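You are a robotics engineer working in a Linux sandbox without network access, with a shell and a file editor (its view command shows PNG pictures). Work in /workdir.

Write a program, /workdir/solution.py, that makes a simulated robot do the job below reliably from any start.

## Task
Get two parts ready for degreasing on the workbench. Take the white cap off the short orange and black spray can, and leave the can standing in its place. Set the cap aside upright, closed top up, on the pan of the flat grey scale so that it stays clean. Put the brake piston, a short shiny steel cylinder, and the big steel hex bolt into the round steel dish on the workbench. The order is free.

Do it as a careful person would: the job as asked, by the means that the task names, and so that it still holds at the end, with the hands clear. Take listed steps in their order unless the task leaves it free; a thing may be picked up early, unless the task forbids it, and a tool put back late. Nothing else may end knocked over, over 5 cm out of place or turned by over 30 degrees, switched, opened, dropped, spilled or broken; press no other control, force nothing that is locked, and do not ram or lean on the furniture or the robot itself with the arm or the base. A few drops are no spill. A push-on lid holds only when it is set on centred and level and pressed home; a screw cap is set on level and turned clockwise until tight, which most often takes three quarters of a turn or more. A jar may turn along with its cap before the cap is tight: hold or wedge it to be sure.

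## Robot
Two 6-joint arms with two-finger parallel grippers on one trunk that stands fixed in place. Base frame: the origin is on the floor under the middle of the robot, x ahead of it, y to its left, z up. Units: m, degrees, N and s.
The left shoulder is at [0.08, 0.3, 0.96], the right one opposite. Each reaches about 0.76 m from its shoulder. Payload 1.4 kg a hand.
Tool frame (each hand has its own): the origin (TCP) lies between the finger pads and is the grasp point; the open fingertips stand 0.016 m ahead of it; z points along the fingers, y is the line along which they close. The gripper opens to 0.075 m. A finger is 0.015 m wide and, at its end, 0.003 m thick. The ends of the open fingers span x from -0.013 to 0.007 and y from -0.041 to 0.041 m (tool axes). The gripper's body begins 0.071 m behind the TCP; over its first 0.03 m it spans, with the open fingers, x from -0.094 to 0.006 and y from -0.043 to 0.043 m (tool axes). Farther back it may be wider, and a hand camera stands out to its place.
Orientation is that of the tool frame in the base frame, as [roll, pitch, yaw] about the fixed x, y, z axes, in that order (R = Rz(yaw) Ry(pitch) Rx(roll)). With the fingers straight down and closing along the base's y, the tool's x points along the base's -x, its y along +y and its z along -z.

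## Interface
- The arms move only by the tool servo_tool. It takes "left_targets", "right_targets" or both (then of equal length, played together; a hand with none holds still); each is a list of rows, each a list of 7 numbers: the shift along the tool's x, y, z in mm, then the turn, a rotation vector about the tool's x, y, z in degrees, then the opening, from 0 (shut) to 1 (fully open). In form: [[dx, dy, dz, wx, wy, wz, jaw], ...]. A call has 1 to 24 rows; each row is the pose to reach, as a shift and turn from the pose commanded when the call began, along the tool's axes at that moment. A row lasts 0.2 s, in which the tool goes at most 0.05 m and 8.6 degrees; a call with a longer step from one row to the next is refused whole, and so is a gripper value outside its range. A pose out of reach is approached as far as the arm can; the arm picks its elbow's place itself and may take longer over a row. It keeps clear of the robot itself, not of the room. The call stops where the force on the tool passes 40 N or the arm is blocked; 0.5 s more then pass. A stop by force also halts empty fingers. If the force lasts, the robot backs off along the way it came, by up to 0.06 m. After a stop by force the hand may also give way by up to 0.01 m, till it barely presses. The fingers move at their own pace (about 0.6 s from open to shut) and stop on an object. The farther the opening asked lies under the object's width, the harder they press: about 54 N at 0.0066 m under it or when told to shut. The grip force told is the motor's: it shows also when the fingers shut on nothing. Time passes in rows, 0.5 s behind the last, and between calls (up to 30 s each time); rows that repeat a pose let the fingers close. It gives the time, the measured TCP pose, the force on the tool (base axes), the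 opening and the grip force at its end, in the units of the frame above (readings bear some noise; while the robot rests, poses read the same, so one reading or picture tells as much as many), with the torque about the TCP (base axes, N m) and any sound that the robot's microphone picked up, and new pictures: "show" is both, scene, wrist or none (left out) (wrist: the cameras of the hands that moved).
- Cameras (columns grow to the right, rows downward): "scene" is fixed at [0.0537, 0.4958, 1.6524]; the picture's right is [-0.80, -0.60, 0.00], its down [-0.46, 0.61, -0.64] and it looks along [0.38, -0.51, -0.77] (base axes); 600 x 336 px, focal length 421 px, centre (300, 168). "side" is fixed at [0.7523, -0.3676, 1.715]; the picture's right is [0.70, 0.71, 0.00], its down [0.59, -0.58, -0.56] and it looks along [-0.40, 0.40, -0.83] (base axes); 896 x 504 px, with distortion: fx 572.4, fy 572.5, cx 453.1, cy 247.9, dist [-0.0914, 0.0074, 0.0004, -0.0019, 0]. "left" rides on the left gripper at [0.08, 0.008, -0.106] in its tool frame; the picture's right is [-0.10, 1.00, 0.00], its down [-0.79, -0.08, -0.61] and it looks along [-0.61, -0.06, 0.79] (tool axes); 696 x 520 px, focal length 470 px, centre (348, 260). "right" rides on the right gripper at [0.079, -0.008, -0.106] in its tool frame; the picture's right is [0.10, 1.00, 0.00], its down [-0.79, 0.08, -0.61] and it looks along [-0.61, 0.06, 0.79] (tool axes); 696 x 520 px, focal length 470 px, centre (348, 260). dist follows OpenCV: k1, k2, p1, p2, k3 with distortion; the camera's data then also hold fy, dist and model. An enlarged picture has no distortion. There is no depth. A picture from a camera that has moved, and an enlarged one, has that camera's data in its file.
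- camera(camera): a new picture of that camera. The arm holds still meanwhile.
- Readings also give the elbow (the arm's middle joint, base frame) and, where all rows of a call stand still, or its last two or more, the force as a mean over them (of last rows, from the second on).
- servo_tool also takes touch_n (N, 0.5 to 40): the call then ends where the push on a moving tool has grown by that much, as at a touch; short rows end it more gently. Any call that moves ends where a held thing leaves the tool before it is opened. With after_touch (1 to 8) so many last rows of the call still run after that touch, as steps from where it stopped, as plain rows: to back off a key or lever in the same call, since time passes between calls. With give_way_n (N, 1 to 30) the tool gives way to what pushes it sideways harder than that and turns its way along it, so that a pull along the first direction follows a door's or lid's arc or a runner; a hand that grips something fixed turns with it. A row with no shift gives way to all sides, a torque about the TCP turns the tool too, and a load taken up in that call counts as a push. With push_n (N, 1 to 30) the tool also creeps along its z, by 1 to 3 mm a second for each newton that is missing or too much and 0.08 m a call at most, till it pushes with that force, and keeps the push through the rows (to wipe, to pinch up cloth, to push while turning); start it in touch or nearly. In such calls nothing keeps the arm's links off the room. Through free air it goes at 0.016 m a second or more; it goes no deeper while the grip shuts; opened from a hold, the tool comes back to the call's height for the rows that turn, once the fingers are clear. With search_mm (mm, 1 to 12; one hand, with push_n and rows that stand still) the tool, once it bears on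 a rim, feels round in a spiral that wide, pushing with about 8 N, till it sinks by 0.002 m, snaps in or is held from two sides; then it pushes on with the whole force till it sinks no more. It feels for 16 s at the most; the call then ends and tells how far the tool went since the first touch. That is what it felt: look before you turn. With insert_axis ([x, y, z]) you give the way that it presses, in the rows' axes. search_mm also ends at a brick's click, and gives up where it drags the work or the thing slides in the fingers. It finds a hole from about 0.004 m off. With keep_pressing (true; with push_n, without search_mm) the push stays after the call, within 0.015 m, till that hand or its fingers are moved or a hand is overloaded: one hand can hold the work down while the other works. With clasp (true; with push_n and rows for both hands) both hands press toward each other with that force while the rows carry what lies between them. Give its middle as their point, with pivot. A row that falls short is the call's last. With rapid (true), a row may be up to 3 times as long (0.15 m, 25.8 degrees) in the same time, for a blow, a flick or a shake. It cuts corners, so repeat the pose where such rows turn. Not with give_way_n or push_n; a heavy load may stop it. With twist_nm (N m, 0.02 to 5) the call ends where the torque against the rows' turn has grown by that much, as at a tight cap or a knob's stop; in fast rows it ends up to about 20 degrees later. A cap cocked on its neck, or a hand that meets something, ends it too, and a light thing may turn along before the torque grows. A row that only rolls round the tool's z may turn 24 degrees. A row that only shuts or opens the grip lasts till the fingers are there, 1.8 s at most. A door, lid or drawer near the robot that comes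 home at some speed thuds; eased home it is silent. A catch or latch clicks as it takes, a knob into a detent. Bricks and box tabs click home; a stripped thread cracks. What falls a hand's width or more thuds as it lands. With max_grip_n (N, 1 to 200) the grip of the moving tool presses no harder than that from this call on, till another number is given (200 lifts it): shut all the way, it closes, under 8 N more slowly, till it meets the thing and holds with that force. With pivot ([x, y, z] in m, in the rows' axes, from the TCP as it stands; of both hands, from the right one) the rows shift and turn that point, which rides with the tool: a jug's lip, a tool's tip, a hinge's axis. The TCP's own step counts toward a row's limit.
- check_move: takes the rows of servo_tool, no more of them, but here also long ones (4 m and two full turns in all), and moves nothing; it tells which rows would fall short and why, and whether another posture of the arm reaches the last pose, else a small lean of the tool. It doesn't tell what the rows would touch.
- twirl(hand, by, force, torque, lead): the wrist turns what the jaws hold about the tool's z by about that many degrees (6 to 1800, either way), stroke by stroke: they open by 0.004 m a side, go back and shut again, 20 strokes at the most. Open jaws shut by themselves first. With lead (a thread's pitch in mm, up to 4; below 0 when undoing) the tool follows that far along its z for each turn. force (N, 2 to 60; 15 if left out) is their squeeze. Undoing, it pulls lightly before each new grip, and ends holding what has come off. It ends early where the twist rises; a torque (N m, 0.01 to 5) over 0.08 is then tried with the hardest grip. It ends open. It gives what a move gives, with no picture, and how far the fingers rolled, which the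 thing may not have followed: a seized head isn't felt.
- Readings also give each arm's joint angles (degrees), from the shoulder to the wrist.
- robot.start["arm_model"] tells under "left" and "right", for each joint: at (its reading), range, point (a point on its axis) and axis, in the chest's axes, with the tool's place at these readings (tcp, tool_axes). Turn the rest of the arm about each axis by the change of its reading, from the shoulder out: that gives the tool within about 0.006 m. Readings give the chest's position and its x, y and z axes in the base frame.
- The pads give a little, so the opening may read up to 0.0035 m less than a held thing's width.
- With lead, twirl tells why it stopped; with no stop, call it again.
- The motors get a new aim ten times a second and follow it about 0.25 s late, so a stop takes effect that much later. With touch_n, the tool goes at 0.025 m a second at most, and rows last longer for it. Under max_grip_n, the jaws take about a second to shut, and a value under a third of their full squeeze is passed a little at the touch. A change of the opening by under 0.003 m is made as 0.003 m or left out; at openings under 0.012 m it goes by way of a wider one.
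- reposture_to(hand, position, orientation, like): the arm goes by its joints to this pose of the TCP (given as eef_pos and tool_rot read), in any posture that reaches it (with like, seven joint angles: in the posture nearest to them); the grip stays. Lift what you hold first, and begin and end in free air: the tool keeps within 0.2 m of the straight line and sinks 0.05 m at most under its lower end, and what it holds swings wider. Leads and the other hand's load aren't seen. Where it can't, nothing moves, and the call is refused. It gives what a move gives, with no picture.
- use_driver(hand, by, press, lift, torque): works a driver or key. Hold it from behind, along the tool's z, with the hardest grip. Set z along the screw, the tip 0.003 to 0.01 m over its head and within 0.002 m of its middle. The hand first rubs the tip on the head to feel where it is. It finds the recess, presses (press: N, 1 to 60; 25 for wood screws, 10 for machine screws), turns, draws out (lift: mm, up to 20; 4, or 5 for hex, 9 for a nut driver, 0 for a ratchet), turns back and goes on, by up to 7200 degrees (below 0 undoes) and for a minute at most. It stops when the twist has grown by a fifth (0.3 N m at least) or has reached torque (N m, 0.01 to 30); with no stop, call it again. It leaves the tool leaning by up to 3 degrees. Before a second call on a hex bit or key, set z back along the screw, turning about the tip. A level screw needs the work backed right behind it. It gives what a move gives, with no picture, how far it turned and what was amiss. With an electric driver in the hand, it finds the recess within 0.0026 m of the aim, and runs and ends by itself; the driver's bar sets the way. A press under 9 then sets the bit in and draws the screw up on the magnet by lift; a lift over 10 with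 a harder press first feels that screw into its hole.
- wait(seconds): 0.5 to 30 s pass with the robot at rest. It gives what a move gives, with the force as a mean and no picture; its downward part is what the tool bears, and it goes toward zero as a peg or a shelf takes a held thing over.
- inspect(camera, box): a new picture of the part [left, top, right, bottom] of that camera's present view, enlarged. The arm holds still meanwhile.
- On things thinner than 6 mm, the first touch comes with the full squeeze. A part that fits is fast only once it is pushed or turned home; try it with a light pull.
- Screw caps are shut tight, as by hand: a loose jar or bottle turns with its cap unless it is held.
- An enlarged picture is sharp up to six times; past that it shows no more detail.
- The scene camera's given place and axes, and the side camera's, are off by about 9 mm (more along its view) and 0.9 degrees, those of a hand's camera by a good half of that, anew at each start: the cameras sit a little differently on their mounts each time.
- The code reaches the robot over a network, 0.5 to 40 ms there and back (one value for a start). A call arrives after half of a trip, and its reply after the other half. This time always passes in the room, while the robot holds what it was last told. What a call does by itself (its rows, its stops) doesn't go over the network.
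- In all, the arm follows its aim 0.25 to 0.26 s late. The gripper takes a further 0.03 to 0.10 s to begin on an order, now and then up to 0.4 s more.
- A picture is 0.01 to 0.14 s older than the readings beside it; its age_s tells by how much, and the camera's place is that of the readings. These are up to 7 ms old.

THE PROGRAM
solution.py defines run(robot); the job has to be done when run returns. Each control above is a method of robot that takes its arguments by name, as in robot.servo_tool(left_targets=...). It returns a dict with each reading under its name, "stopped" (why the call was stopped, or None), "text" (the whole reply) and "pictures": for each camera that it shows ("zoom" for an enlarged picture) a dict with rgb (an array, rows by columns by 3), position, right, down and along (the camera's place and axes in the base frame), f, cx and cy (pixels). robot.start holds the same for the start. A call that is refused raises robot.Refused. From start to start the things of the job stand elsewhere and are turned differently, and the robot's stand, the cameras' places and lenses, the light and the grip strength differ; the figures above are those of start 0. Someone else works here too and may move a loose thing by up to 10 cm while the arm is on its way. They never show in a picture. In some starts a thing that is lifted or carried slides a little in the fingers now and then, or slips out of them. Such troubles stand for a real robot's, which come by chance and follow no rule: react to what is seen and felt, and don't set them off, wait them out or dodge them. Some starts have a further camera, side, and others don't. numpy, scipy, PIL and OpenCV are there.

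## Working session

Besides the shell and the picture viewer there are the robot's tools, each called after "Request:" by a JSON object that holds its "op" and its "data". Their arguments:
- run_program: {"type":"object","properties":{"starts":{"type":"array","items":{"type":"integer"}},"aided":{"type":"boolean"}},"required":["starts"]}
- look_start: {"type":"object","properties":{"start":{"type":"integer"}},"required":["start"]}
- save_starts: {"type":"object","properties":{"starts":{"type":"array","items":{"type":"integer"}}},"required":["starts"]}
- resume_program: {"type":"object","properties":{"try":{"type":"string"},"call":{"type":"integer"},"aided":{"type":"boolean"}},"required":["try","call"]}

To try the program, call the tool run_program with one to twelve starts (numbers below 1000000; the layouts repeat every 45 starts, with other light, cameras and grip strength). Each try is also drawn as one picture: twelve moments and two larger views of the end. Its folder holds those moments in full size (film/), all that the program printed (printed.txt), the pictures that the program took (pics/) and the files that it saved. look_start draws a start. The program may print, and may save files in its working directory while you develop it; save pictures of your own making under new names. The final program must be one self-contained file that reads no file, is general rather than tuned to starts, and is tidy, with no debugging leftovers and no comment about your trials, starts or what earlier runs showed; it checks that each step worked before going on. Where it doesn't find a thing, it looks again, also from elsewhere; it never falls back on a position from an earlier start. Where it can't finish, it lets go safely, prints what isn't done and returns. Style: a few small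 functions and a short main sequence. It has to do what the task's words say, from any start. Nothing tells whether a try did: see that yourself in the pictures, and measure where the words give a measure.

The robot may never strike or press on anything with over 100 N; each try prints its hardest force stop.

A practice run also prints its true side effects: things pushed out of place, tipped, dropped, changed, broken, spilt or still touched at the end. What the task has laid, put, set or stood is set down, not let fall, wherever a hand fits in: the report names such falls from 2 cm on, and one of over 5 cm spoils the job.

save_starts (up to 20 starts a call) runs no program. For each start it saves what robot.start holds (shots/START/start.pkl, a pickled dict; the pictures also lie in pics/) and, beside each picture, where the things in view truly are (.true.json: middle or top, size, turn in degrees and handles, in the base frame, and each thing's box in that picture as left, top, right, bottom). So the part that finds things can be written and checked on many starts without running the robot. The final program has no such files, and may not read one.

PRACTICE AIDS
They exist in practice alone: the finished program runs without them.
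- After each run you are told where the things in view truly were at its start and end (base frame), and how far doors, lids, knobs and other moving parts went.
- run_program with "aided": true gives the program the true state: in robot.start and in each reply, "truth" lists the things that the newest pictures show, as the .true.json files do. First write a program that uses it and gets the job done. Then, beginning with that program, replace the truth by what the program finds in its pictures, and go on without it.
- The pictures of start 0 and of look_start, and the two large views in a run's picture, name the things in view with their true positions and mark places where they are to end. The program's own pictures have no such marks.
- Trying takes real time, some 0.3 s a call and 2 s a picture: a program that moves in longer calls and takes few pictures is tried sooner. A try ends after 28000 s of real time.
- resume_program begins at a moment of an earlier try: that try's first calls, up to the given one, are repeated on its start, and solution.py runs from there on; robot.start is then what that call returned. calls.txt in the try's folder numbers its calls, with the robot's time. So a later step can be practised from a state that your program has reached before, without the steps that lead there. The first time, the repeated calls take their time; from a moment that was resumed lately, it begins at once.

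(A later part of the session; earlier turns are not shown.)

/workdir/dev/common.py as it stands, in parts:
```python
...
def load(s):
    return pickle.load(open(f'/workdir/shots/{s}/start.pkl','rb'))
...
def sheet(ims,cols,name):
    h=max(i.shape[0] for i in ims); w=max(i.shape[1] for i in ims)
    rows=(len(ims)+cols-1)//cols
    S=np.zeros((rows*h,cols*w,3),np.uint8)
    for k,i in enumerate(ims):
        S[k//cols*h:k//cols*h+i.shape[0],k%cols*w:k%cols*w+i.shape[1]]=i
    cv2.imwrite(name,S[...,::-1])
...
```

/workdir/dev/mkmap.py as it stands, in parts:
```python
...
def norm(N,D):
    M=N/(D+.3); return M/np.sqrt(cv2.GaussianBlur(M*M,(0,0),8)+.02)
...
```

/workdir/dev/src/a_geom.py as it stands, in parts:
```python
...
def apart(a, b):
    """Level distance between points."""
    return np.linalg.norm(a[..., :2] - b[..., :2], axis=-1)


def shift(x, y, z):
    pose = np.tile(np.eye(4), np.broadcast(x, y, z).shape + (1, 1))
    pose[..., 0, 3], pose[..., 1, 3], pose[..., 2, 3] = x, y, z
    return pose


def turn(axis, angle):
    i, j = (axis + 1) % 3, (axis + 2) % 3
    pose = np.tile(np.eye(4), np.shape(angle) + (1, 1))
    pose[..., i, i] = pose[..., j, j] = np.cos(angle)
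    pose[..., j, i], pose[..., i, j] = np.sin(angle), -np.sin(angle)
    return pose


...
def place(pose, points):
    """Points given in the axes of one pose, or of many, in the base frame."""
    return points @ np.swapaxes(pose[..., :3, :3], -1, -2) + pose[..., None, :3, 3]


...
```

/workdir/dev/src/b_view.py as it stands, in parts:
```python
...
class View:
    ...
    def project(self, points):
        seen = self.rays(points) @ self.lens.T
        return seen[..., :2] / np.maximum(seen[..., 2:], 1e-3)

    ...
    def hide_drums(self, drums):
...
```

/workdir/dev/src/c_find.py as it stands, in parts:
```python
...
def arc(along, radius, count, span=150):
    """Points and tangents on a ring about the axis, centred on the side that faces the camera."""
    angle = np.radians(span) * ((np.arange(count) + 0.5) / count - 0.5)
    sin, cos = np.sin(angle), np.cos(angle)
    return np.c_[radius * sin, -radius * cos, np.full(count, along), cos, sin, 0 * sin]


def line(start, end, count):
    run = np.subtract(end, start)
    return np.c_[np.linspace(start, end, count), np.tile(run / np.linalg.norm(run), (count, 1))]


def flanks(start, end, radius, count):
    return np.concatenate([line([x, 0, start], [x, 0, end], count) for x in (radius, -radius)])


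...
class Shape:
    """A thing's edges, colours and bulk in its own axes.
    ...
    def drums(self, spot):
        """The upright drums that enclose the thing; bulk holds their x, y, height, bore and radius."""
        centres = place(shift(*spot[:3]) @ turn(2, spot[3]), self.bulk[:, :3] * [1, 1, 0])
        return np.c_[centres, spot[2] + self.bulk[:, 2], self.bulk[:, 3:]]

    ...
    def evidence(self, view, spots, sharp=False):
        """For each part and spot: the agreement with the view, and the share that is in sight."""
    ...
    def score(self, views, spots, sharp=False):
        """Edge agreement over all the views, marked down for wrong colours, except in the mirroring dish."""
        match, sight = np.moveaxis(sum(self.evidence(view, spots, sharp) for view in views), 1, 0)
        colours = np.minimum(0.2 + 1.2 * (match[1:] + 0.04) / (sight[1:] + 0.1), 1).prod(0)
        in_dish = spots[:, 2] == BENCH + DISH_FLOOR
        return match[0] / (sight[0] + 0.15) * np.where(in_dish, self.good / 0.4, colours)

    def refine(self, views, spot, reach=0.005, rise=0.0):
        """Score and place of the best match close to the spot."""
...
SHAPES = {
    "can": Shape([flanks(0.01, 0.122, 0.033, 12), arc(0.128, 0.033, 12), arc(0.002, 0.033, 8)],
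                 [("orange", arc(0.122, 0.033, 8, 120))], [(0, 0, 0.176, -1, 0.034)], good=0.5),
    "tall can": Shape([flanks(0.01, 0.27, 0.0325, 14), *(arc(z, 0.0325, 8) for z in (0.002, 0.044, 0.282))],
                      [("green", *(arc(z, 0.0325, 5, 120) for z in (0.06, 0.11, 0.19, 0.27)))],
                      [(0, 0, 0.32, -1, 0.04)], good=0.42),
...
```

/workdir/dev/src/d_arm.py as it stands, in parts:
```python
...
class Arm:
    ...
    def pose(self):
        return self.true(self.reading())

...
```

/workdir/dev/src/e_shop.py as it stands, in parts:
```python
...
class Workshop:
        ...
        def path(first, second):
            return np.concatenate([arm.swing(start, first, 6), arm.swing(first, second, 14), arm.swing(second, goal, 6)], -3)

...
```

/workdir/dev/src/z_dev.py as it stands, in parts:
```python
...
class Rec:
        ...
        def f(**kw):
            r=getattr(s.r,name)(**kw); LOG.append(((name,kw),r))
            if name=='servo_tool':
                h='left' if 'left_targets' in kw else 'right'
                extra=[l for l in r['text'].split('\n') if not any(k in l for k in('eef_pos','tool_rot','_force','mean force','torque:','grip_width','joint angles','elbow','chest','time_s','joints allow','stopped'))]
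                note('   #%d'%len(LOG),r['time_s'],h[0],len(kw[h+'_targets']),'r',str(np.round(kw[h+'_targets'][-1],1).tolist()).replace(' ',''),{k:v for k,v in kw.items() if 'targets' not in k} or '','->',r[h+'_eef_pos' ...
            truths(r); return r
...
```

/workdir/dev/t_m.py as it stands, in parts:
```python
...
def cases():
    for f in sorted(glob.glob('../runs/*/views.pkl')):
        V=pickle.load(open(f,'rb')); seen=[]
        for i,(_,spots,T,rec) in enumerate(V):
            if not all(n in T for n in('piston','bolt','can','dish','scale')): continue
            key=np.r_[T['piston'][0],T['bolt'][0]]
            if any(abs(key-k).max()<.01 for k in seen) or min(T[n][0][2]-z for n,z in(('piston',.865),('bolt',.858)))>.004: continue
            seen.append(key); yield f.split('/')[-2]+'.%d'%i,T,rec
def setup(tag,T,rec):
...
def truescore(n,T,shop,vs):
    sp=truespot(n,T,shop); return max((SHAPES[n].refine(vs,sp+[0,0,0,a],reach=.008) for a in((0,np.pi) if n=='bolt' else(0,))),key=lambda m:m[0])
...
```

```bash
cd /workdir/dev; sort o1.txt o2.txt | tail -n +17; cat > t_b.py <<'EOF'
# per-view evidence for the true bolt under model variants
from t_m import *
import copy
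def boltshape(pitch,z,tip=.03,fl=-.0205,fr=.0122):
    sh=copy.copy(SHAPES['bolt']); sh.lying=z; f0=Shape.frames
    def frames(spots,eye):
        F=shift(*(spots[:,:3]+[0,0,z]).T)@turn(2,spots[:,3])@turn(1,np.radians(pitch)); axis=F[:,:3,0].copy()
        side=np.cross(F[:,:3,3]-eye,axis); side/=np.linalg.norm(side,axis=1,keepdims=True); F[:,:3,:3]=np.stack([side,np.cross(axis,side),axis],-1); return F
    sh.frames=frames; return sh
if __name__=='__main__':
  VAR=[(p,z) for p in(0,4,8) for z in(.006,.008,.010)]; print(VAR); A=[]
  for tag,T,rec in list(cases())[int(sys.argv[1])::4]:
    if not os.path.exists(f'cache/cand_{tag}_bolt.pkl'): continue
    vs,shop=setup(tag,T,rec); sp,C=pickle.load(open(f'cache/cand_{tag}_bolt.pkl','rb'))
    r=[boltshape(*v).refine(vs,sp)[0] for v in VAR]; A.append(r); print(tag,np.array(r),'%.0f'%((np.degrees(sp[3])-T['bolt'][2]+90)%360-90),flush=True)
  print(np.mean(A,0))
EOF
(python t_b.py 0 > o1.txt 2>&1 & python t_b.py 1 > o2.txt 2>&1; wait); cat o1.txt o2.txt
```

```text
029_start23.0 | p 0.62 x9 ph 0.28 [0.53 0.1 ] | b 0.43 x6 ph 0.28 [0.59 0.1 ]
030_start13.0 | p 0.76 x9 ph 0.30 [0.83 0.24] | b 0.54 x8 ph 0.30 [0.78 0.07]
030_start14.0 | p 0.81 x10 ph 0.28 [ 0.72 -0.38] | b 0.38 x2 ph 0.39 [ 0.43 -0.1 ]
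030_start14.1 | b 0.43 x4 ph 0.36 [ 0.43 -0.1 ]
030_start15.0 | p 0.75 x11 ph 0.31 [ 0.84 -0.22] | b 0.49 x6 ph 0.37 [ 0.83 -0.24]
030_start16.0 | p 0.68 x8 ph 0.37 [0.75 0.23] | b 0.52 x9 ph 0.30 [ 0.83 -0.29]
030_start19.0 | p 0.72 x9 ph 0.47 [0.81 0.26] | b 0.49 x8 ph 0.35 [0.59 0.1 ]
030_start19.1 | p 0.68 x8 ph 0.53 [0.81 0.26] | b 0.48 x8 ph 0.35 [0.81 0.21]
030_start19.3 | p 0.71 x8 ph 0.56 [0.81 0.26]
030_start22.0 | p 0.80 x7 ph 0.40 [0.78 0.22] | b 0.55 x6 ph 0.33 [0.6  0.28]
030_start22.1 | b 0.54 x2 ph 0.36 [0.6  0.28]
030_start24.0 | p 0.73 x10 ph 0.45 [0.8  0.29] | b 0.36 x4 ph 0.30 [0.8 0.3]
030_start26.0 | p 0.65 x5 ph 0.37 [0.66 0.14] | b 0.41 x4 ph 0.26 [0.62 0.37]
030_start9.0 | p 0.72 x8 ph 0.35 [0.78 0.27] | b 0.39 x5 ph 0.27 [0.62 0.44]
707 MB
709 MB
[(0, 0.006), (0, 0.008), (0, 0.01), (4, 0.006), (4, 0.008), (4, 0.01), (8, 0.006), (8, 0.008), (8, 0.01)]
026_start10.0 [0.48 0.46 0.36 0.48 0.43 0.36 0.46 0.39 0.34] -0
026_start20.0 [0.45 0.42 0.34 0.44 0.4  0.34 0.41 0.34 0.33] -3
026_start23.0 [0.43 0.4  0.35 0.43 0.37 0.34 0.38 0.34 0.3 ] 7
026_start29.1 [0.5  0.49 0.44 0.54 0.49 0.45 0.51 0.48 0.45] 0
029_start23.0 [0.46 0.41 0.38 0.45 0.39 0.36 0.41 0.37 0.32] 11
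030_start15.0 [0.48 0.49 0.47 0.5  0.49 0.46 0.48 0.45 0.4 ] 1
030_start26.0 [0.45 0.41 0.32 0.47 0.41 0.35 0.44 0.4  0.37] 1
[0.46 0.44 0.38 0.47 0.43 0.38 0.44 0.4  0.36]
[(0, 0.006), (0, 0.008), (0, 0.01), (4, 0.006), (4, 0.008), (4, 0.01), (8, 0.006), (8, 0.008), (8, 0.01)]
026_start10.1 [0.46 0.47 0.42 0.48 0.46 0.4  0.49 0.42 0.37] -1
026_start20.1 [0.46 0.4  0.33 0.47 0.38 0.32 0.43 0.34 0.3 ] -4
026_start28.0 [0.52 0.44 0.44 0.53 0.5  0.4  0.51 0.44 0.41] -1
029_start12.0 [0.55 0.53 0.51 0.57 0.54 0.49 0.56 0.48 0.47] 1
030_start13.0 [0.56 0.54 0.5  0.6  0.57 0.5  0.56 0.55 0.49] -3
030_start16.0 [0.36 0.36 0.33 0.39 0.34 0.29 0.38 0.34 0.29] -0
030_start22.0 [0.54 0.55 0.51 0.54 0.53 0.47 0.51 0.48 0.35] 1
030_start9.0 [0.39 0.41 0.37 0.41 0.4  0.39 0.42 0.38 0.33] -2
[0.48 0.46 0.43 0.5  0.46 0.41 0.48 0.43 0.38]
```

```bash
cd /workdir/dev; cat > t_b2.py <<'EOF'
from t_b import *
ims=[]; sh=boltshape(3,.006)
for tag,T,rec in cases():
    if tag not in sys.argv[1:]: continue
    vs,shop=setup(tag,T,rec); sp,C=pickle.load(open(f'cache/cand_{tag}_bolt.pkl','rb')); sc,sp=sh.refine(vs,sp)
    E=[sh.evidence(v,sp[None])[...,0] for v in vs]; order=sorted(range(len(vs)),key=lambda i:-E[i][0,1]-9*(i==0))[:6]
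    for i in order:
        v=vs[i]; c=sp[:3]+[0,0,.006]; p=v.project(c); s=.045*v.lens[0,0]/np.linalg.norm(c-v.pose[:3,3]); k=130/s
        M=np.array([[k,0,130-p[0]*k],[0,k,130-p[1]*k]]); im=cv2.warpAffine(v.rgb,M,(260,260),flags=cv2.INTER_CUBIC)
        F=sh.frames(sp[None],v.pose[:3,3])[0]
        for name,rows in sh.parts:
            for q in v.project(place(F,rows[:,:3])): cv2.circle(im,tuple(np.int32((q-p)*k+130)),1,{'outline':(255,0,0),'odd':(0,255,255),'wood':(0,0,255)}[name],-1)
        e=E[i]; cv2.putText(im,f'{i} w{e[0,1]:.2f} '+' '.join('%.2f'%x for x in e[:,0]/(e[:,1]+1e-6)),(2,12),0,.38,(0,0,0)); ims.append(im)
sheet(ims,6,'a.png')
EOF
python t_b2.py 030_start14.0 030_start24.0 030_start9.0 026_start20.0
```

```text
(no output)
```

View /workdir/dev/a.png

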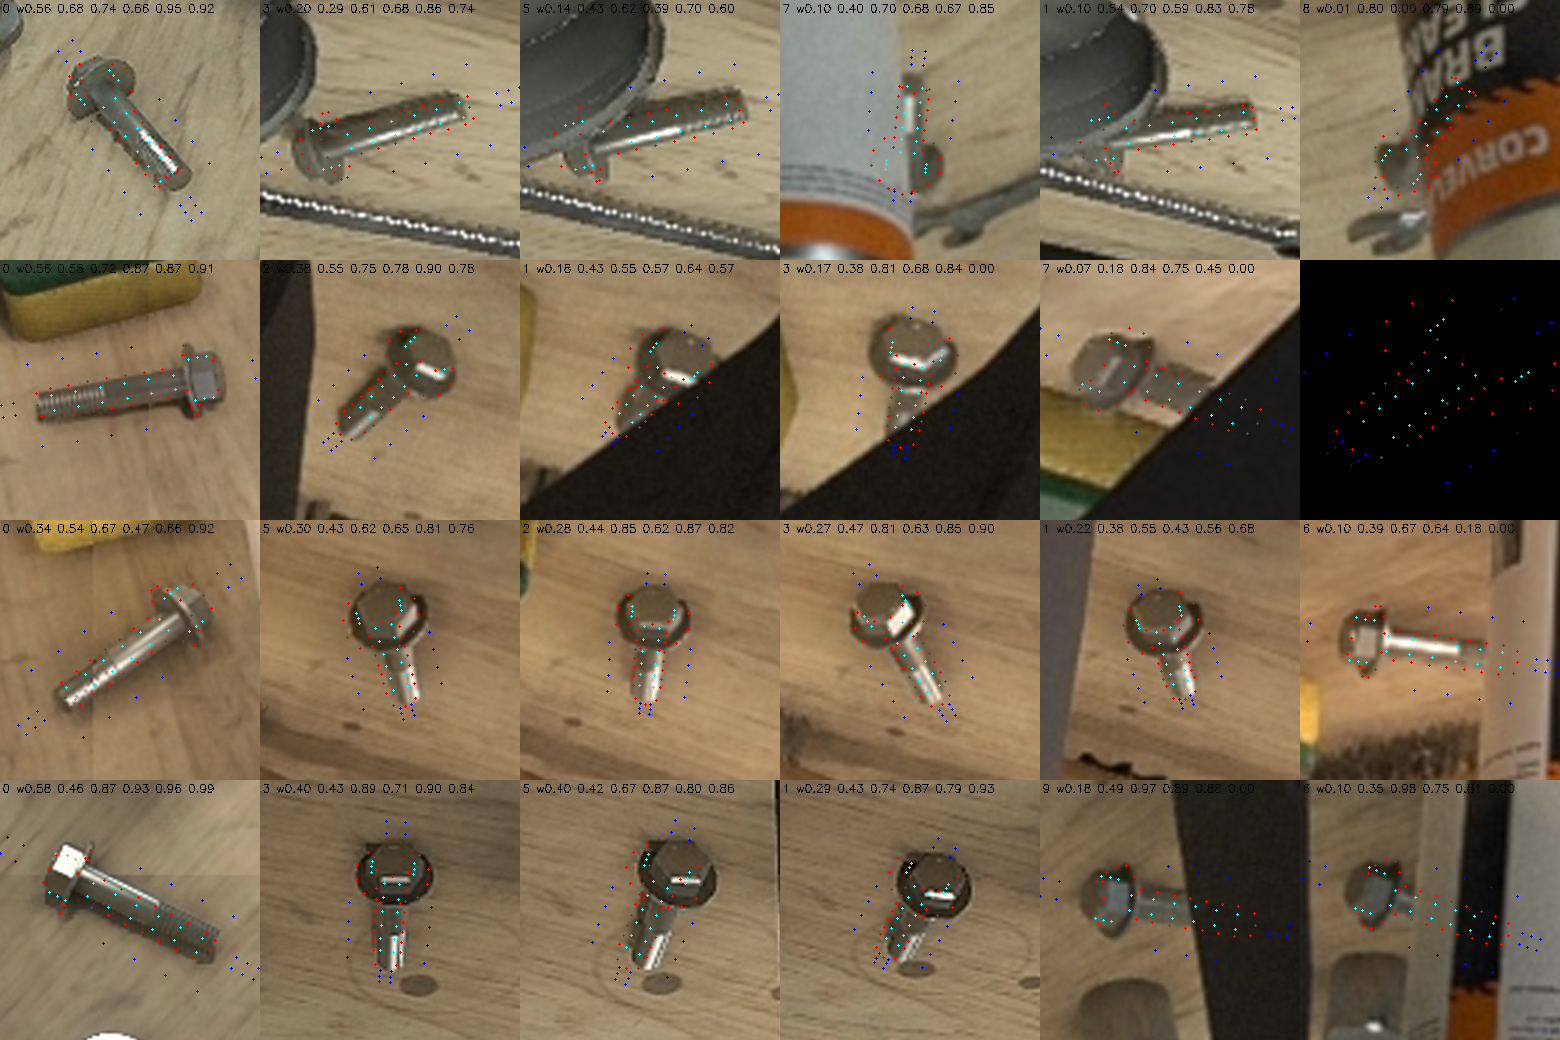

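```bash
cd /workdir/dev; cat > t_b3.py <<'EOF'
from t_b import *
sh=SHAPES['bolt']; sh.lying=.0065; OUT=[]
for tag,T,rec in list(cases())[int(sys.argv[1])::2]:
    if not os.path.exists(f'cache/cand_{tag}_bolt.pkl'): continue
    vs,shop=setup(tag,T,rec)
    if os.path.exists(f'cache/cand_{tag}_piston.pkl'):
        shop.spots['piston']=pickle.load(open(f'cache/cand_{tag}_piston.pkl','rb'))[0]
        for v in vs: v.hide_drums(shop.drums({'piston'}))
    sp,C=pickle.load(open(f'cache/cand_{tag}_bolt.pkl','rb')); sp=truescore('bolt',T,shop,vs)[1]
    S=np.array([sp]+[sh.refine(vs,c[1],reach=.0025)[1] for c in C if apart(c[1],sp)>.025]); E=np.array([sh.evidence(v,S) for v in vs]); OUT.append((tag,S,E,sh.score(vs,S)))
pickle.dump(OUT,open(f'cache/feat{sys.argv[1]}.pkl','wb'))
EOF
(python t_b3.py 0 & python t_b3.py 1; wait); cat > t_b4.py <<'EOF'
import pickle,numpy as np
np.set_printoptions(suppress=True,linewidth=220,precision=2,floatmode='fixed')
D=sorted(pickle.load(open('cache/feat0.pkl','rb'))+pickle.load(open('cache/feat1.pkl','rb')),key=lambda d:d[0])
if __name__=='__main__':
  for tag,S,E,sc in D:
    e=E.sum(0); j=1+sc[1:].argmax(); f=lambda k:f'{sc[k]:.2f} m{e[:,0,k]/(e[:,1,k]+1e-6)} s{e[[0,3,4],1,k]}'
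    print(tag[4:],f(0),'|',f(j),S[j,:2])
EOF
python t_b4.py
```

```text
start10.0 0.47 m[0.51 0.73 0.72 0.94 0.92] s[1.81 1.77 1.74] | 0.32 m[0.60 0.55 1.00 0.86 0.94] s[0.30 0.11 0.21] [0.64 0.28]
start10.1 0.46 m[0.55 0.72 0.60 0.93 0.91] s[1.63 1.56 1.83] | 0.30 m[0.49 0.62 1.00 0.89 0.84] s[0.33 0.14 0.14] [0.64 0.28]
start11.0 0.38 m[0.40 0.77 0.86 0.81 0.89] s[2.82 2.48 3.07] | 0.25 m[0.30 0.68 0.54 0.86 0.93] s[3.86 2.59 4.19] [ 0.41 -0.07]
start17.0 0.53 m[0.57 0.67 0.71 0.76 0.76] s[2.37 2.37 2.23] | 0.38 m[0.49 0.76 1.00 0.70 0.88] s[0.70 0.33 1.00] [0.70 0.31]
start20.0 0.44 m[0.52 0.67 0.66 0.88 0.84] s[1.12 1.07 1.29] | 0.31 m[0.45 0.82 0.67 0.72 0.97] s[0.54 0.60 0.75] [0.78 0.28]
start20.1 0.45 m[0.51 0.68 0.69 0.89 0.83] s[1.11 1.04 1.28] | 0.27 m[0.35 0.83 0.75 0.57 0.68] s[1.14 1.20 1.19] [ 0.65 -0.28]
start20.2 0.46 m[0.53 0.68 0.68 0.91 0.84] s[1.08 1.03 1.25] | 0.29 m[0.42 0.96 0.55 0.62 0.92] s[1.18 1.05 0.74] [0.66 0.23]
start20.3 0.28 m[0.30 0.78 0.93 0.87 0.79] s[1.83 1.09 1.78] | 0.28 m[0.35 0.97 0.65 0.64 0.96] s[1.19 1.08 0.73] [0.66 0.23]
start23.0 0.42 m[0.46 0.73 0.71 0.73 0.83] s[1.58 1.56 1.50] | 0.29 m[0.34 0.92 0.69 0.92 0.92] s[0.91 0.30 0.34] [0.59 0.09]
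start28.0 0.52 m[0.56 0.70 0.67 0.86 0.92] s[1.89 1.87 1.97] | 0.28 m[0.31 0.69 0.62 0.84 0.90] s[2.43 1.32 2.18] [0.62 0.03]
start28.1 0.47 m[0.50 0.78 0.75 0.90 0.94] s[2.54 2.52 2.56] | 0.26 m[0.29 0.72 0.71 0.70 0.69] s[1.35 1.31 1.21] [0.73 0.04]
start29.0 0.49 m[0.52 0.81 0.85 0.87 0.81] s[2.34 2.28 2.08] | 0.27 m[0.40 0.69 0.55 0.89 0.75] s[0.70 0.66 0.45] [0.73 0.23]
start29.1 0.50 m[0.54 0.83 0.87 0.85 0.75] s[2.39 2.37 2.12] | 0.25 m[0.38 0.73 0.53 0.89 0.74] s[0.69 0.64 0.46] [0.73 0.23]
start12.0 0.56 m[0.61 0.75 0.92 0.92 0.92] s[1.49 1.49 1.24] | 0.25 m[0.35 0.86 0.78 0.55 0.79] s[1.01 1.01 1.05] [0.84 0.23]
start17.0 0.53 m[0.56 0.68 0.68 0.75 0.75] s[2.39 2.38 2.23] | 0.40 m[0.51 0.79 1.00 0.69 0.89] s[0.70 0.33 1.00] [0.70 0.31]
start20.0 0.47 m[0.55 0.71 0.67 0.90 0.83] s[1.10 1.02 1.27] | 0.30 m[0.33 0.91 0.84 0.70 0.84] s[1.62 0.79 0.36] [ 0.58 -0.16]
start23.0 0.45 m[0.49 0.77 0.77 0.73 0.83] s[1.61 1.59 1.51] | 0.27 m[0.32 0.96 0.75 0.96 0.96] s[0.93 0.27 0.35] [0.59 0.10]
start13.0 0.57 m[0.60 0.84 0.82 0.85 0.88] s[2.26 2.18 2.19] | 0.32 m[0.41 0.93 0.73 0.55 0.69] s[1.51 1.33 1.38] [0.79 0.07]
start14.0 0.45 m[0.50 0.70 0.80 0.85 0.85] s[1.33 1.34 0.91] | 0.39 m[0.41 0.88 0.70 0.81 0.83] s[3.37 2.20 3.37] [ 0.43 -0.10]
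start14.1 0.48 m[0.52 0.70 0.82 0.88 0.83] s[1.58 1.49 1.52] | 0.35 m[0.37 0.90 0.76 0.82 0.91] s[3.58 2.38 3.58] [ 0.43 -0.10]
start15.0 0.48 m[0.51 0.81 0.83 0.84 0.80] s[2.55 2.50 2.65] | 0.36 m[0.47 0.99 0.96 0.56 0.70] s[1.13 1.12 1.21] [ 0.83 -0.24]
start16.0 0.53 m[0.57 0.82 0.84 0.85 0.89] s[2.33 2.11 0.87] | 0.30 m[0.40 0.89 0.69 0.62 0.97] s[0.73 0.72 0.65] [ 0.83 -0.29]
start19.0 0.49 m[0.52 0.81 0.84 0.93 0.89] s[2.45 2.30 2.32] | 0.35 m[0.43 0.70 0.73 0.71 0.91] s[0.69 0.69 0.62] [0.81 0.20]
start19.1 0.49 m[0.53 0.78 0.83 0.92 0.93] s[2.44 2.28 1.82] | 0.34 m[0.41 0.70 0.74 0.71 0.92] s[0.72 0.72 0.63] [0.81 0.21]
start22.0 0.54 m[0.57 0.71 0.74 0.90 0.92] s[2.05 1.95 1.61] | 0.34 m[0.47 0.87 1.00 0.92 0.92] s[0.39 0.13 0.26] [0.60 0.28]
start22.1 0.55 m[0.62 0.72 0.74 0.93 0.95] s[1.37 1.12 1.40] | 0.34 m[0.41 0.93 0.57 0.91 0.81] s[2.00 1.34 1.56] [0.57 0.07]
start24.0 0.37 m[0.45 0.67 0.60 0.72 0.86] s[1.59 1.56 1.42] | 0.29 m[0.47 0.70 0.51 0.65 0.81] s[0.73 0.73 0.70] [0.80 0.30]
start26.0 0.45 m[0.51 0.78 0.83 0.90 0.88] s[1.24 1.20 1.06] | 0.27 m[0.46 0.75 1.00 0.38 0.88] s[1.03 0.93 0.27] [0.62 0.37]
start9.0 0.39 m[0.42 0.79 0.86 0.90 0.94] s[1.94 1.90 1.66] | 0.27 m[0.48 0.82 1.00 0.50 0.97] s[0.39 0.26 0.35] [0.62 0.45]
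```

```bash
cd /workdir/dev; cat > t_b5.py <<'EOF'
from t_b import *
sh=copy.copy(SHAPES['bolt']); sh.lying=.0065; OUT=[]
P=[('outline',sh.parts[0][1]),('outline',line([.005,0,-.012],[.005,0,.026],7)),('outline',line([-.005,0,-.012],[-.005,0,.026],7)),('outline',arc(.03,.005,3)),('outline',arc(-.0205,.0122,10,300)),('outline',arc(-.03,.008,3,120)),('outline',flanks(-.028,-.023,.008,2)),
 ('odd',flanks(-.015,.026,.0025,6)),('odd',flanks(-.027,-.021,.007,3)),('wood',line([.013,0,-.003],[.013,0,.032],4)),('wood',line([-.013,0,-.003],[-.013,0,.032],4)),('wood',flanks(-.042,-.048,.003,2)),('wood',flanks(.039,.047,.002,3)),('wood',flanks(-.03,-.015,.021,3)),
 ('outline',flanks(.037,.05,.005,3)),('outline',flanks(-.04,-.05,.005,3))]
sh.parts=P
D=pickle.load(open(f'cache/feat{sys.argv[1]}.pkl','rb')); CS={t:(T,rec) for t,T,rec in cases()}
for tag,S,_,sc in D:
    T,rec=CS[tag]; vs,shop=setup(tag,T,rec)
    if os.path.exists(f'cache/cand_{tag}_piston.pkl'):
        shop.spots['piston']=pickle.load(open(f'cache/cand_{tag}_piston.pkl','rb'))[0]
        for v in vs: v.hide_drums(shop.drums({'piston'}))
    OUT.append((tag,S,np.array([sh.evidence(v,S) for v in vs]),np.array([sh.evidence(v,S,True) for v in vs])))
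pickle.dump(OUT,open(f'cache/featb{sys.argv[1]}.pkl','wb'))
EOF
(python t_b5.py 0 & python t_b5.py 1; wait); cat > t_b6.py <<'EOF'
import pickle,numpy as np
np.set_printoptions(suppress=True,linewidth=220,precision=2,floatmode='fixed')
D=sorted(pickle.load(open('cache/featb0.pkl','rb'))+pickle.load(open('cache/featb1.pkl','rb')),key=lambda d:d[0])
names='all L R tip flange headend headside oddS oddH wL wR wHead wTip wHside cont1 cont2'.split()
def M(E,k=.15,prior=0): e=E.sum(0); return (e[:,0]+prior*k)/(e[:,1]+k)
def test(name,f):
    r=[];t=[];p=[]
    for tag,S,E,Es in D:
        s=f(E,Es); s=s*(np.hypot(S[:,0]-.06,S[:,1]+.3)<.8); t.append(s[0]); p.append(s[1:].max())
    t,p=np.array(t),np.array(p); r=np.sort(t/p); print(name,'ratio',r[:5],'med %.2f'%np.median(r),'true',np.sort(t)[[0,1,2,len(t)//2]],'ph',np.sort(p)[[-1,-2,-3,len(t)//2]])
if __name__=='__main__':
  Tm=np.array([M(E)[:,0] for _,_,E,_ in D]); Pm=np.concatenate([M(E)[:,1:].T[np.argsort(-M(E)[0,1:])[:8]] for _,_,E,_ in D])
  Ts=np.array([M(E)[:,0] for _,_,_,E in D]); Ps=np.concatenate([M(Es)[:,1:].T[np.argsort(-M(E)[0,1:])[:8]] for _,_,E,Es in D])
  for i,n in enumerate(names): print(n,np.percentile(Tm[:,i],[5,50]),np.percentile(Pm[:,i],[50,90]),'sharp',np.percentile(Ts[:,i],[5,50]),np.percentile(Ps[:,i],[50,90]))
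  def col(E,idx,a=.2,b=1.2,k=.1,pr=.4):
      return np.prod([np.minimum(a+b*(E[:,i,0].sum((0,1))+pr*k*len(i))/(E[:,i,1].sum((0,1))+k*len(i)),1) for i in idx],0)
  base=[[7],[8],[9,9,10,10,11,11],[12]]
  for k in(.15,.3,.6): test(f'k{k}',lambda E,Es:M(E,k)[0]*col(E,base))
  split=[[7],[8],[9],[10],[11],[12],[13]]
  for k in(.15,.3): 
    test(f'split k{k}',lambda E,Es:M(E,k)[0]*col(E,split))
    test(f'split steep k{k}',lambda E,Es:M(E,k)[0]*col(E,split,0,1.5,.1,.5))
    test(f'split sharp k{k}',lambda E,Es:M(Es,k)[0]*col(E,split))
    test(f'split gm k{k}',lambda E,Es:np.prod(np.maximum(M(E,k)[[1,2,4]],.01),0)**(1/3)*col(E,split))
    test(f'split min k{k}',lambda E,Es:(M(E,k)[[1,2,4]].min(0)+M(E,k)[0])/2*col(E,split))
EOF
python t_b6.py
```

```text
all [0.39 0.48] [0.31 0.39] sharp [0.19 0.24] [0.15 0.22]
L [0.45 0.62] [0.56 0.73] sharp [0.13 0.25] [0.22 0.41]
R [0.42 0.63] [0.59 0.73] sharp [0.19 0.25] [0.26 0.40]
tip [-0.27  0.10] [-0.18  0.20] sharp [-0.10  0.05] [-0.05  0.12]
flange [0.11 0.44] [0.09 0.37] sharp [0.07 0.26] [0.07 0.17]
headend [0.18 0.42] [0.11 0.47] sharp [0.11 0.22] [0.05 0.24]
headside [-0.07  0.12] [-0.01  0.44] sharp [-0.02  0.06] [-0.01  0.16]
oddS [0.61 0.68] [0.71 0.87] sharp [0.61 0.68] [0.71 0.87]
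oddH [0.56 0.71] [0.60 0.87] sharp [0.56 0.71] [0.60 0.87]
wL [0.67 0.79] [0.67 0.87] sharp [0.67 0.79] [0.67 0.87]
wR [0.68 0.83] [0.46 0.83] sharp [0.68 0.83] [0.46 0.83]
wHead [0.59 0.76] [0.61 0.81] sharp [0.59 0.76] [0.61 0.81]
wTip [0.71 0.76] [0.73 0.86] sharp [0.71 0.76] [0.73 0.86]
wHside [0.62 0.78] [0.38 0.78] sharp [0.62 0.78] [0.38 0.78]
cont1 [-0.23 -0.09] [0.23 0.52] sharp [-0.08 -0.01] [0.08 0.18]
cont2 [-0.43 -0.25] [0.06 0.27] sharp [-0.16 -0.06] [0.03 0.12]
k0.15 ratio [1.00 1.14 1.34 1.35 1.39] med 1.65 true [0.28 0.37 0.38 0.47] ph [0.39 0.36 0.36 0.28]
k0.3 ratio [1.03 1.08 1.29 1.42 1.44] med 1.60 true [0.26 0.34 0.36 0.44] ph [0.38 0.34 0.32 0.26]
k0.6 ratio [0.98 1.09 1.20 1.38 1.40] med 1.58 true [0.23 0.29 0.32 0.38] ph [0.35 0.32 0.28 0.22]
split k0.15 ratio [1.05 1.55 1.64 1.86 1.91] med 2.39 true [0.19 0.32 0.38 0.47] ph [0.25 0.25 0.24 0.20]
split steep k0.15 ratio [1.14 1.62 1.66 1.71 1.72] med 2.38 true [0.21 0.30 0.38 0.48] ph [0.26 0.25 0.25 0.20]
split sharp k0.15 ratio [0.74 1.47 1.63 1.68 1.72] med 2.06 true [0.08 0.17 0.19 0.24] ph [0.17 0.15 0.15 0.12]
split gm k0.15 ratio [1.00 1.54 1.63 1.73 1.82] med 2.60 true [0.21 0.33 0.37 0.51] ph [0.30 0.30 0.30 0.18]
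split min k0.15 ratio [1.08 1.75 2.01 2.05 2.11] med 3.07 true [0.14 0.25 0.28 0.44] ph [0.21 0.21 0.20 0.13]
split k0.3 ratio [1.01 1.53 1.59 1.76 1.87] med 2.38 true [0.17 0.29 0.36 0.44] ph [0.24 0.23 0.23 0.19]
split steep k0.3 ratio [1.14 1.60 1.62 1.67 1.71] med 2.36 true [0.19 0.28 0.36 0.44] ph [0.25 0.23 0.23 0.18]
split sharp k0.3 ratio [0.72 1.47 1.56 1.60 1.64] med 2.08 true [0.07 0.15 0.18 0.22] ph [0.16 0.14 0.14 0.11]
split gm k0.3 ratio [1.02 1.52 1.61 1.72 1.72] med 2.52 true [0.20 0.30 0.34 0.47] ph [0.28 0.27 0.27 0.17]
split min k0.3 ratio [1.10 1.73 1.97 2.00 2.00] med 3.07 true [0.13 0.23 0.26 0.40] ph [0.20 0.19 0.18 0.12]
```

```bash
cd /workdir/dev; cat > t_b7.py <<'EOF'
from t_b6 import *
def col(E,idx,a=.2,b=1.2,k=.1,pr=.4):
      return np.prod([np.minimum(a+b*(E[:,i,0].sum((0,1))+pr*k*len(i))/(E[:,i,1].sum((0,1))+k*len(i)),1) for i in idx],0)
for nm,split in(('7',[[7],[8],[9],[10],[11],[12],[13]]),('6',[[7],[8],[9],[10],[11,13],[12]]),('5',[[7],[8],[9,13],[10,13],[11,12]]),('4',[[7,8],[9],[10],[11,12],[13]])):
  for pr in(.4,.55):
    for w1,w2,wf in((0,0,0),(6,6,0),(6,0,0),(6,6,6),(10,6,6)):
      test(f'{nm} {pr} {w1} {w2} {wf}',lambda E,Es:(30*M(E)[0]-w1*M(E)[14]-w2*M(E)[15]+wf*M(E)[4])/(30+w1+w2+wf)*col(E,split,pr=pr))
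EOF
python t_b7.py
```

```text
7 0.4 0 0 0 ratio [1.05 1.55 1.64 1.86 1.91] med 2.39 true [0.19 0.32 0.38 0.47] ph [0.25 0.25 0.24 0.20]
7 0.4 6 6 0 ratio [0.64 1.17 1.29 1.61 1.82] med 2.69 true [0.09 0.26 0.28 0.37] ph [0.24 0.23 0.20 0.14]
7 0.4 6 0 0 ratio [1.01 1.52 1.55 1.73 1.81] med 2.74 true [0.15 0.28 0.32 0.39] ph [0.21 0.21 0.21 0.16]
7 0.4 6 6 6 ratio [0.74 1.07 1.20 1.66 1.89] med 2.89 true [0.09 0.26 0.27 0.38] ph [0.24 0.23 0.20 0.13]
7 0.4 10 6 6 ratio [0.72 0.90 1.00 1.63 1.87] med 2.79 true [0.08 0.23 0.23 0.36] ph [0.25 0.25 0.19 0.13]
7 0.55 0 0 0 ratio [1.14 1.27 1.45 1.54 1.63] med 2.07 true [0.24 0.33 0.38 0.48] ph [0.31 0.29 0.27 0.23]
7 0.55 6 6 0 ratio [0.76 1.16 1.28 1.42 1.44] med 2.34 true [0.12 0.27 0.28 0.38] ph [0.26 0.25 0.25 0.17]
7 0.55 6 0 0 ratio [1.19 1.34 1.42 1.46 1.50] med 2.20 true [0.19 0.29 0.32 0.40] ph [0.27 0.26 0.24 0.20]
7 0.55 6 6 6 ratio [0.85 1.07 1.20 1.48 1.53] med 2.43 true [0.11 0.26 0.27 0.38] ph [0.26 0.24 0.24 0.16]
7 0.55 10 6 6 ratio [0.75 0.90 1.00 1.46 1.51] med 2.29 true [0.10 0.23 0.23 0.36] ph [0.25 0.25 0.24 0.16]
6 0.4 0 0 0 ratio [1.54 1.55 1.61 1.64 1.67] med 2.17 true [0.28 0.34 0.38 0.47] ph [0.29 0.29 0.27 0.21]
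6 0.4 6 6 0 ratio [0.94 1.17 1.29 1.61 1.64] med 2.61 true [0.13 0.26 0.28 0.37] ph [0.24 0.23 0.23 0.15]
6 0.4 6 0 0 ratio [1.49 1.52 1.55 1.63 1.71] med 2.54 true [0.22 0.30 0.32 0.39] ph [0.24 0.23 0.23 0.16]
6 0.4 6 6 6 ratio [1.07 1.09 1.20 1.66 1.70] med 2.58 true [0.13 0.26 0.27 0.38] ph [0.24 0.23 0.23 0.14]
6 0.4 10 6 6 ratio [0.90 1.00 1.05 1.63 1.68] med 2.45 true [0.12 0.23 0.23 0.36] ph [0.25 0.25 0.21 0.14]
6 0.55 0 0 0 ratio [1.19 1.29 1.32 1.54 1.57] med 1.98 true [0.28 0.35 0.38 0.48] ph [0.34 0.31 0.31 0.24]
6 0.55 6 6 0 ratio [0.88 1.16 1.28 1.29 1.43] med 2.11 true [0.13 0.27 0.28 0.38] ph [0.28 0.28 0.25 0.18]
6 0.55 6 0 0 ratio [1.26 1.29 1.33 1.43 1.44] med 2.06 true [0.22 0.31 0.32 0.40] ph [0.30 0.29 0.25 0.20]
6 0.55 6 6 6 ratio [0.89 1.07 1.20 1.35 1.44] med 2.14 true [0.13 0.26 0.27 0.38] ph [0.28 0.27 0.24 0.17]
6 0.55 10 6 6 ratio [0.85 0.90 1.00 1.33 1.48] med 2.17 true [0.12 0.23 0.23 0.36] ph [0.27 0.26 0.25 0.16]
5 0.4 0 0 0 ratio [1.11 1.28 1.43 1.47 1.49] med 1.81 true [0.28 0.36 0.38 0.47] ph [0.35 0.34 0.31 0.26]
5 0.4 6 6 0 ratio [0.76 1.17 1.25 1.29 1.31] med 1.90 true [0.13 0.26 0.28 0.37] ph [0.29 0.29 0.28 0.20]
5 0.4 6 0 0 ratio [1.15 1.23 1.25 1.31 1.32] med 1.86 true [0.22 0.32 0.32 0.39] ph [0.31 0.29 0.28 0.22]
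5 0.4 6 6 6 ratio [0.77 1.07 1.20 1.30 1.50] med 1.91 true [0.13 0.26 0.27 0.38] ph [0.29 0.27 0.24 0.18]
5 0.4 10 6 6 ratio [0.76 0.90 1.00 1.29 1.37] med 1.90 true [0.12 0.23 0.23 0.36] ph [0.28 0.27 0.25 0.18]
5 0.55 0 0 0 ratio [1.11 1.20 1.25 1.42 1.43] med 1.78 true [0.28 0.37 0.38 0.48] ph [0.36 0.34 0.34 0.26]
5 0.55 6 6 0 ratio [0.76 1.16 1.23 1.25 1.28] med 1.81 true [0.13 0.27 0.28 0.38] ph [0.30 0.29 0.29 0.21]
5 0.55 6 0 0 ratio [1.15 1.22 1.23 1.27 1.27] med 1.86 true [0.22 0.32 0.33 0.40] ph [0.32 0.30 0.28 0.22]
5 0.55 6 6 6 ratio [0.77 1.07 1.20 1.28 1.44] med 1.87 true [0.13 0.26 0.27 0.38] ph [0.30 0.28 0.25 0.19]
5 0.55 10 6 6 ratio [0.73 0.90 1.00 1.26 1.31] med 1.85 true [0.12 0.23 0.23 0.36] ph [0.28 0.27 0.26 0.18]
4 0.4 0 0 0 ratio [1.14 1.38 1.43 1.44 1.61] med 2.07 true [0.28 0.36 0.38 0.48] ph [0.29 0.28 0.28 0.24]
4 0.4 6 6 0 ratio [0.72 1.10 1.19 1.48 1.81] med 2.43 true [0.13 0.28 0.28 0.38] ph [0.25 0.25 0.22 0.15]
4 0.4 6 0 0 ratio [1.14 1.39 1.40 1.53 1.60] med 2.39 true [0.22 0.32 0.32 0.40] ph [0.24 0.23 0.23 0.18]
4 0.4 6 6 6 ratio [0.83 1.00 1.11 1.52 1.74] med 2.38 true [0.13 0.26 0.27 0.38] ph [0.26 0.25 0.25 0.15]
4 0.4 10 6 6 ratio [0.80 0.83 0.93 1.50 1.79] med 2.25 true [0.12 0.23 0.23 0.36] ph [0.28 0.27 0.24 0.15]
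4 0.55 0 0 0 ratio [1.10 1.11 1.38 1.42 1.42] med 1.90 true [0.28 0.37 0.38 0.48] ph [0.34 0.34 0.33 0.25]
4 0.55 6 6 0 ratio [0.72 1.10 1.19 1.38 1.42] med 2.05 true [0.13 0.28 0.28 0.38] ph [0.26 0.25 0.25 0.19]
4 0.55 6 0 0 ratio [1.13 1.16 1.39 1.40 1.42] med 2.00 true [0.22 0.32 0.33 0.40] ph [0.28 0.27 0.26 0.20]
4 0.55 6 6 6 ratio [0.83 1.00 1.11 1.33 1.48] med 2.01 true [0.13 0.26 0.27 0.38] ph [0.28 0.26 0.26 0.18]
4 0.55 10 6 6 ratio [0.80 0.83 0.93 1.37 1.46] med 2.00 true [0.12 0.23 0.23 0.36] ph [0.28 0.27 0.25 0.17]
```

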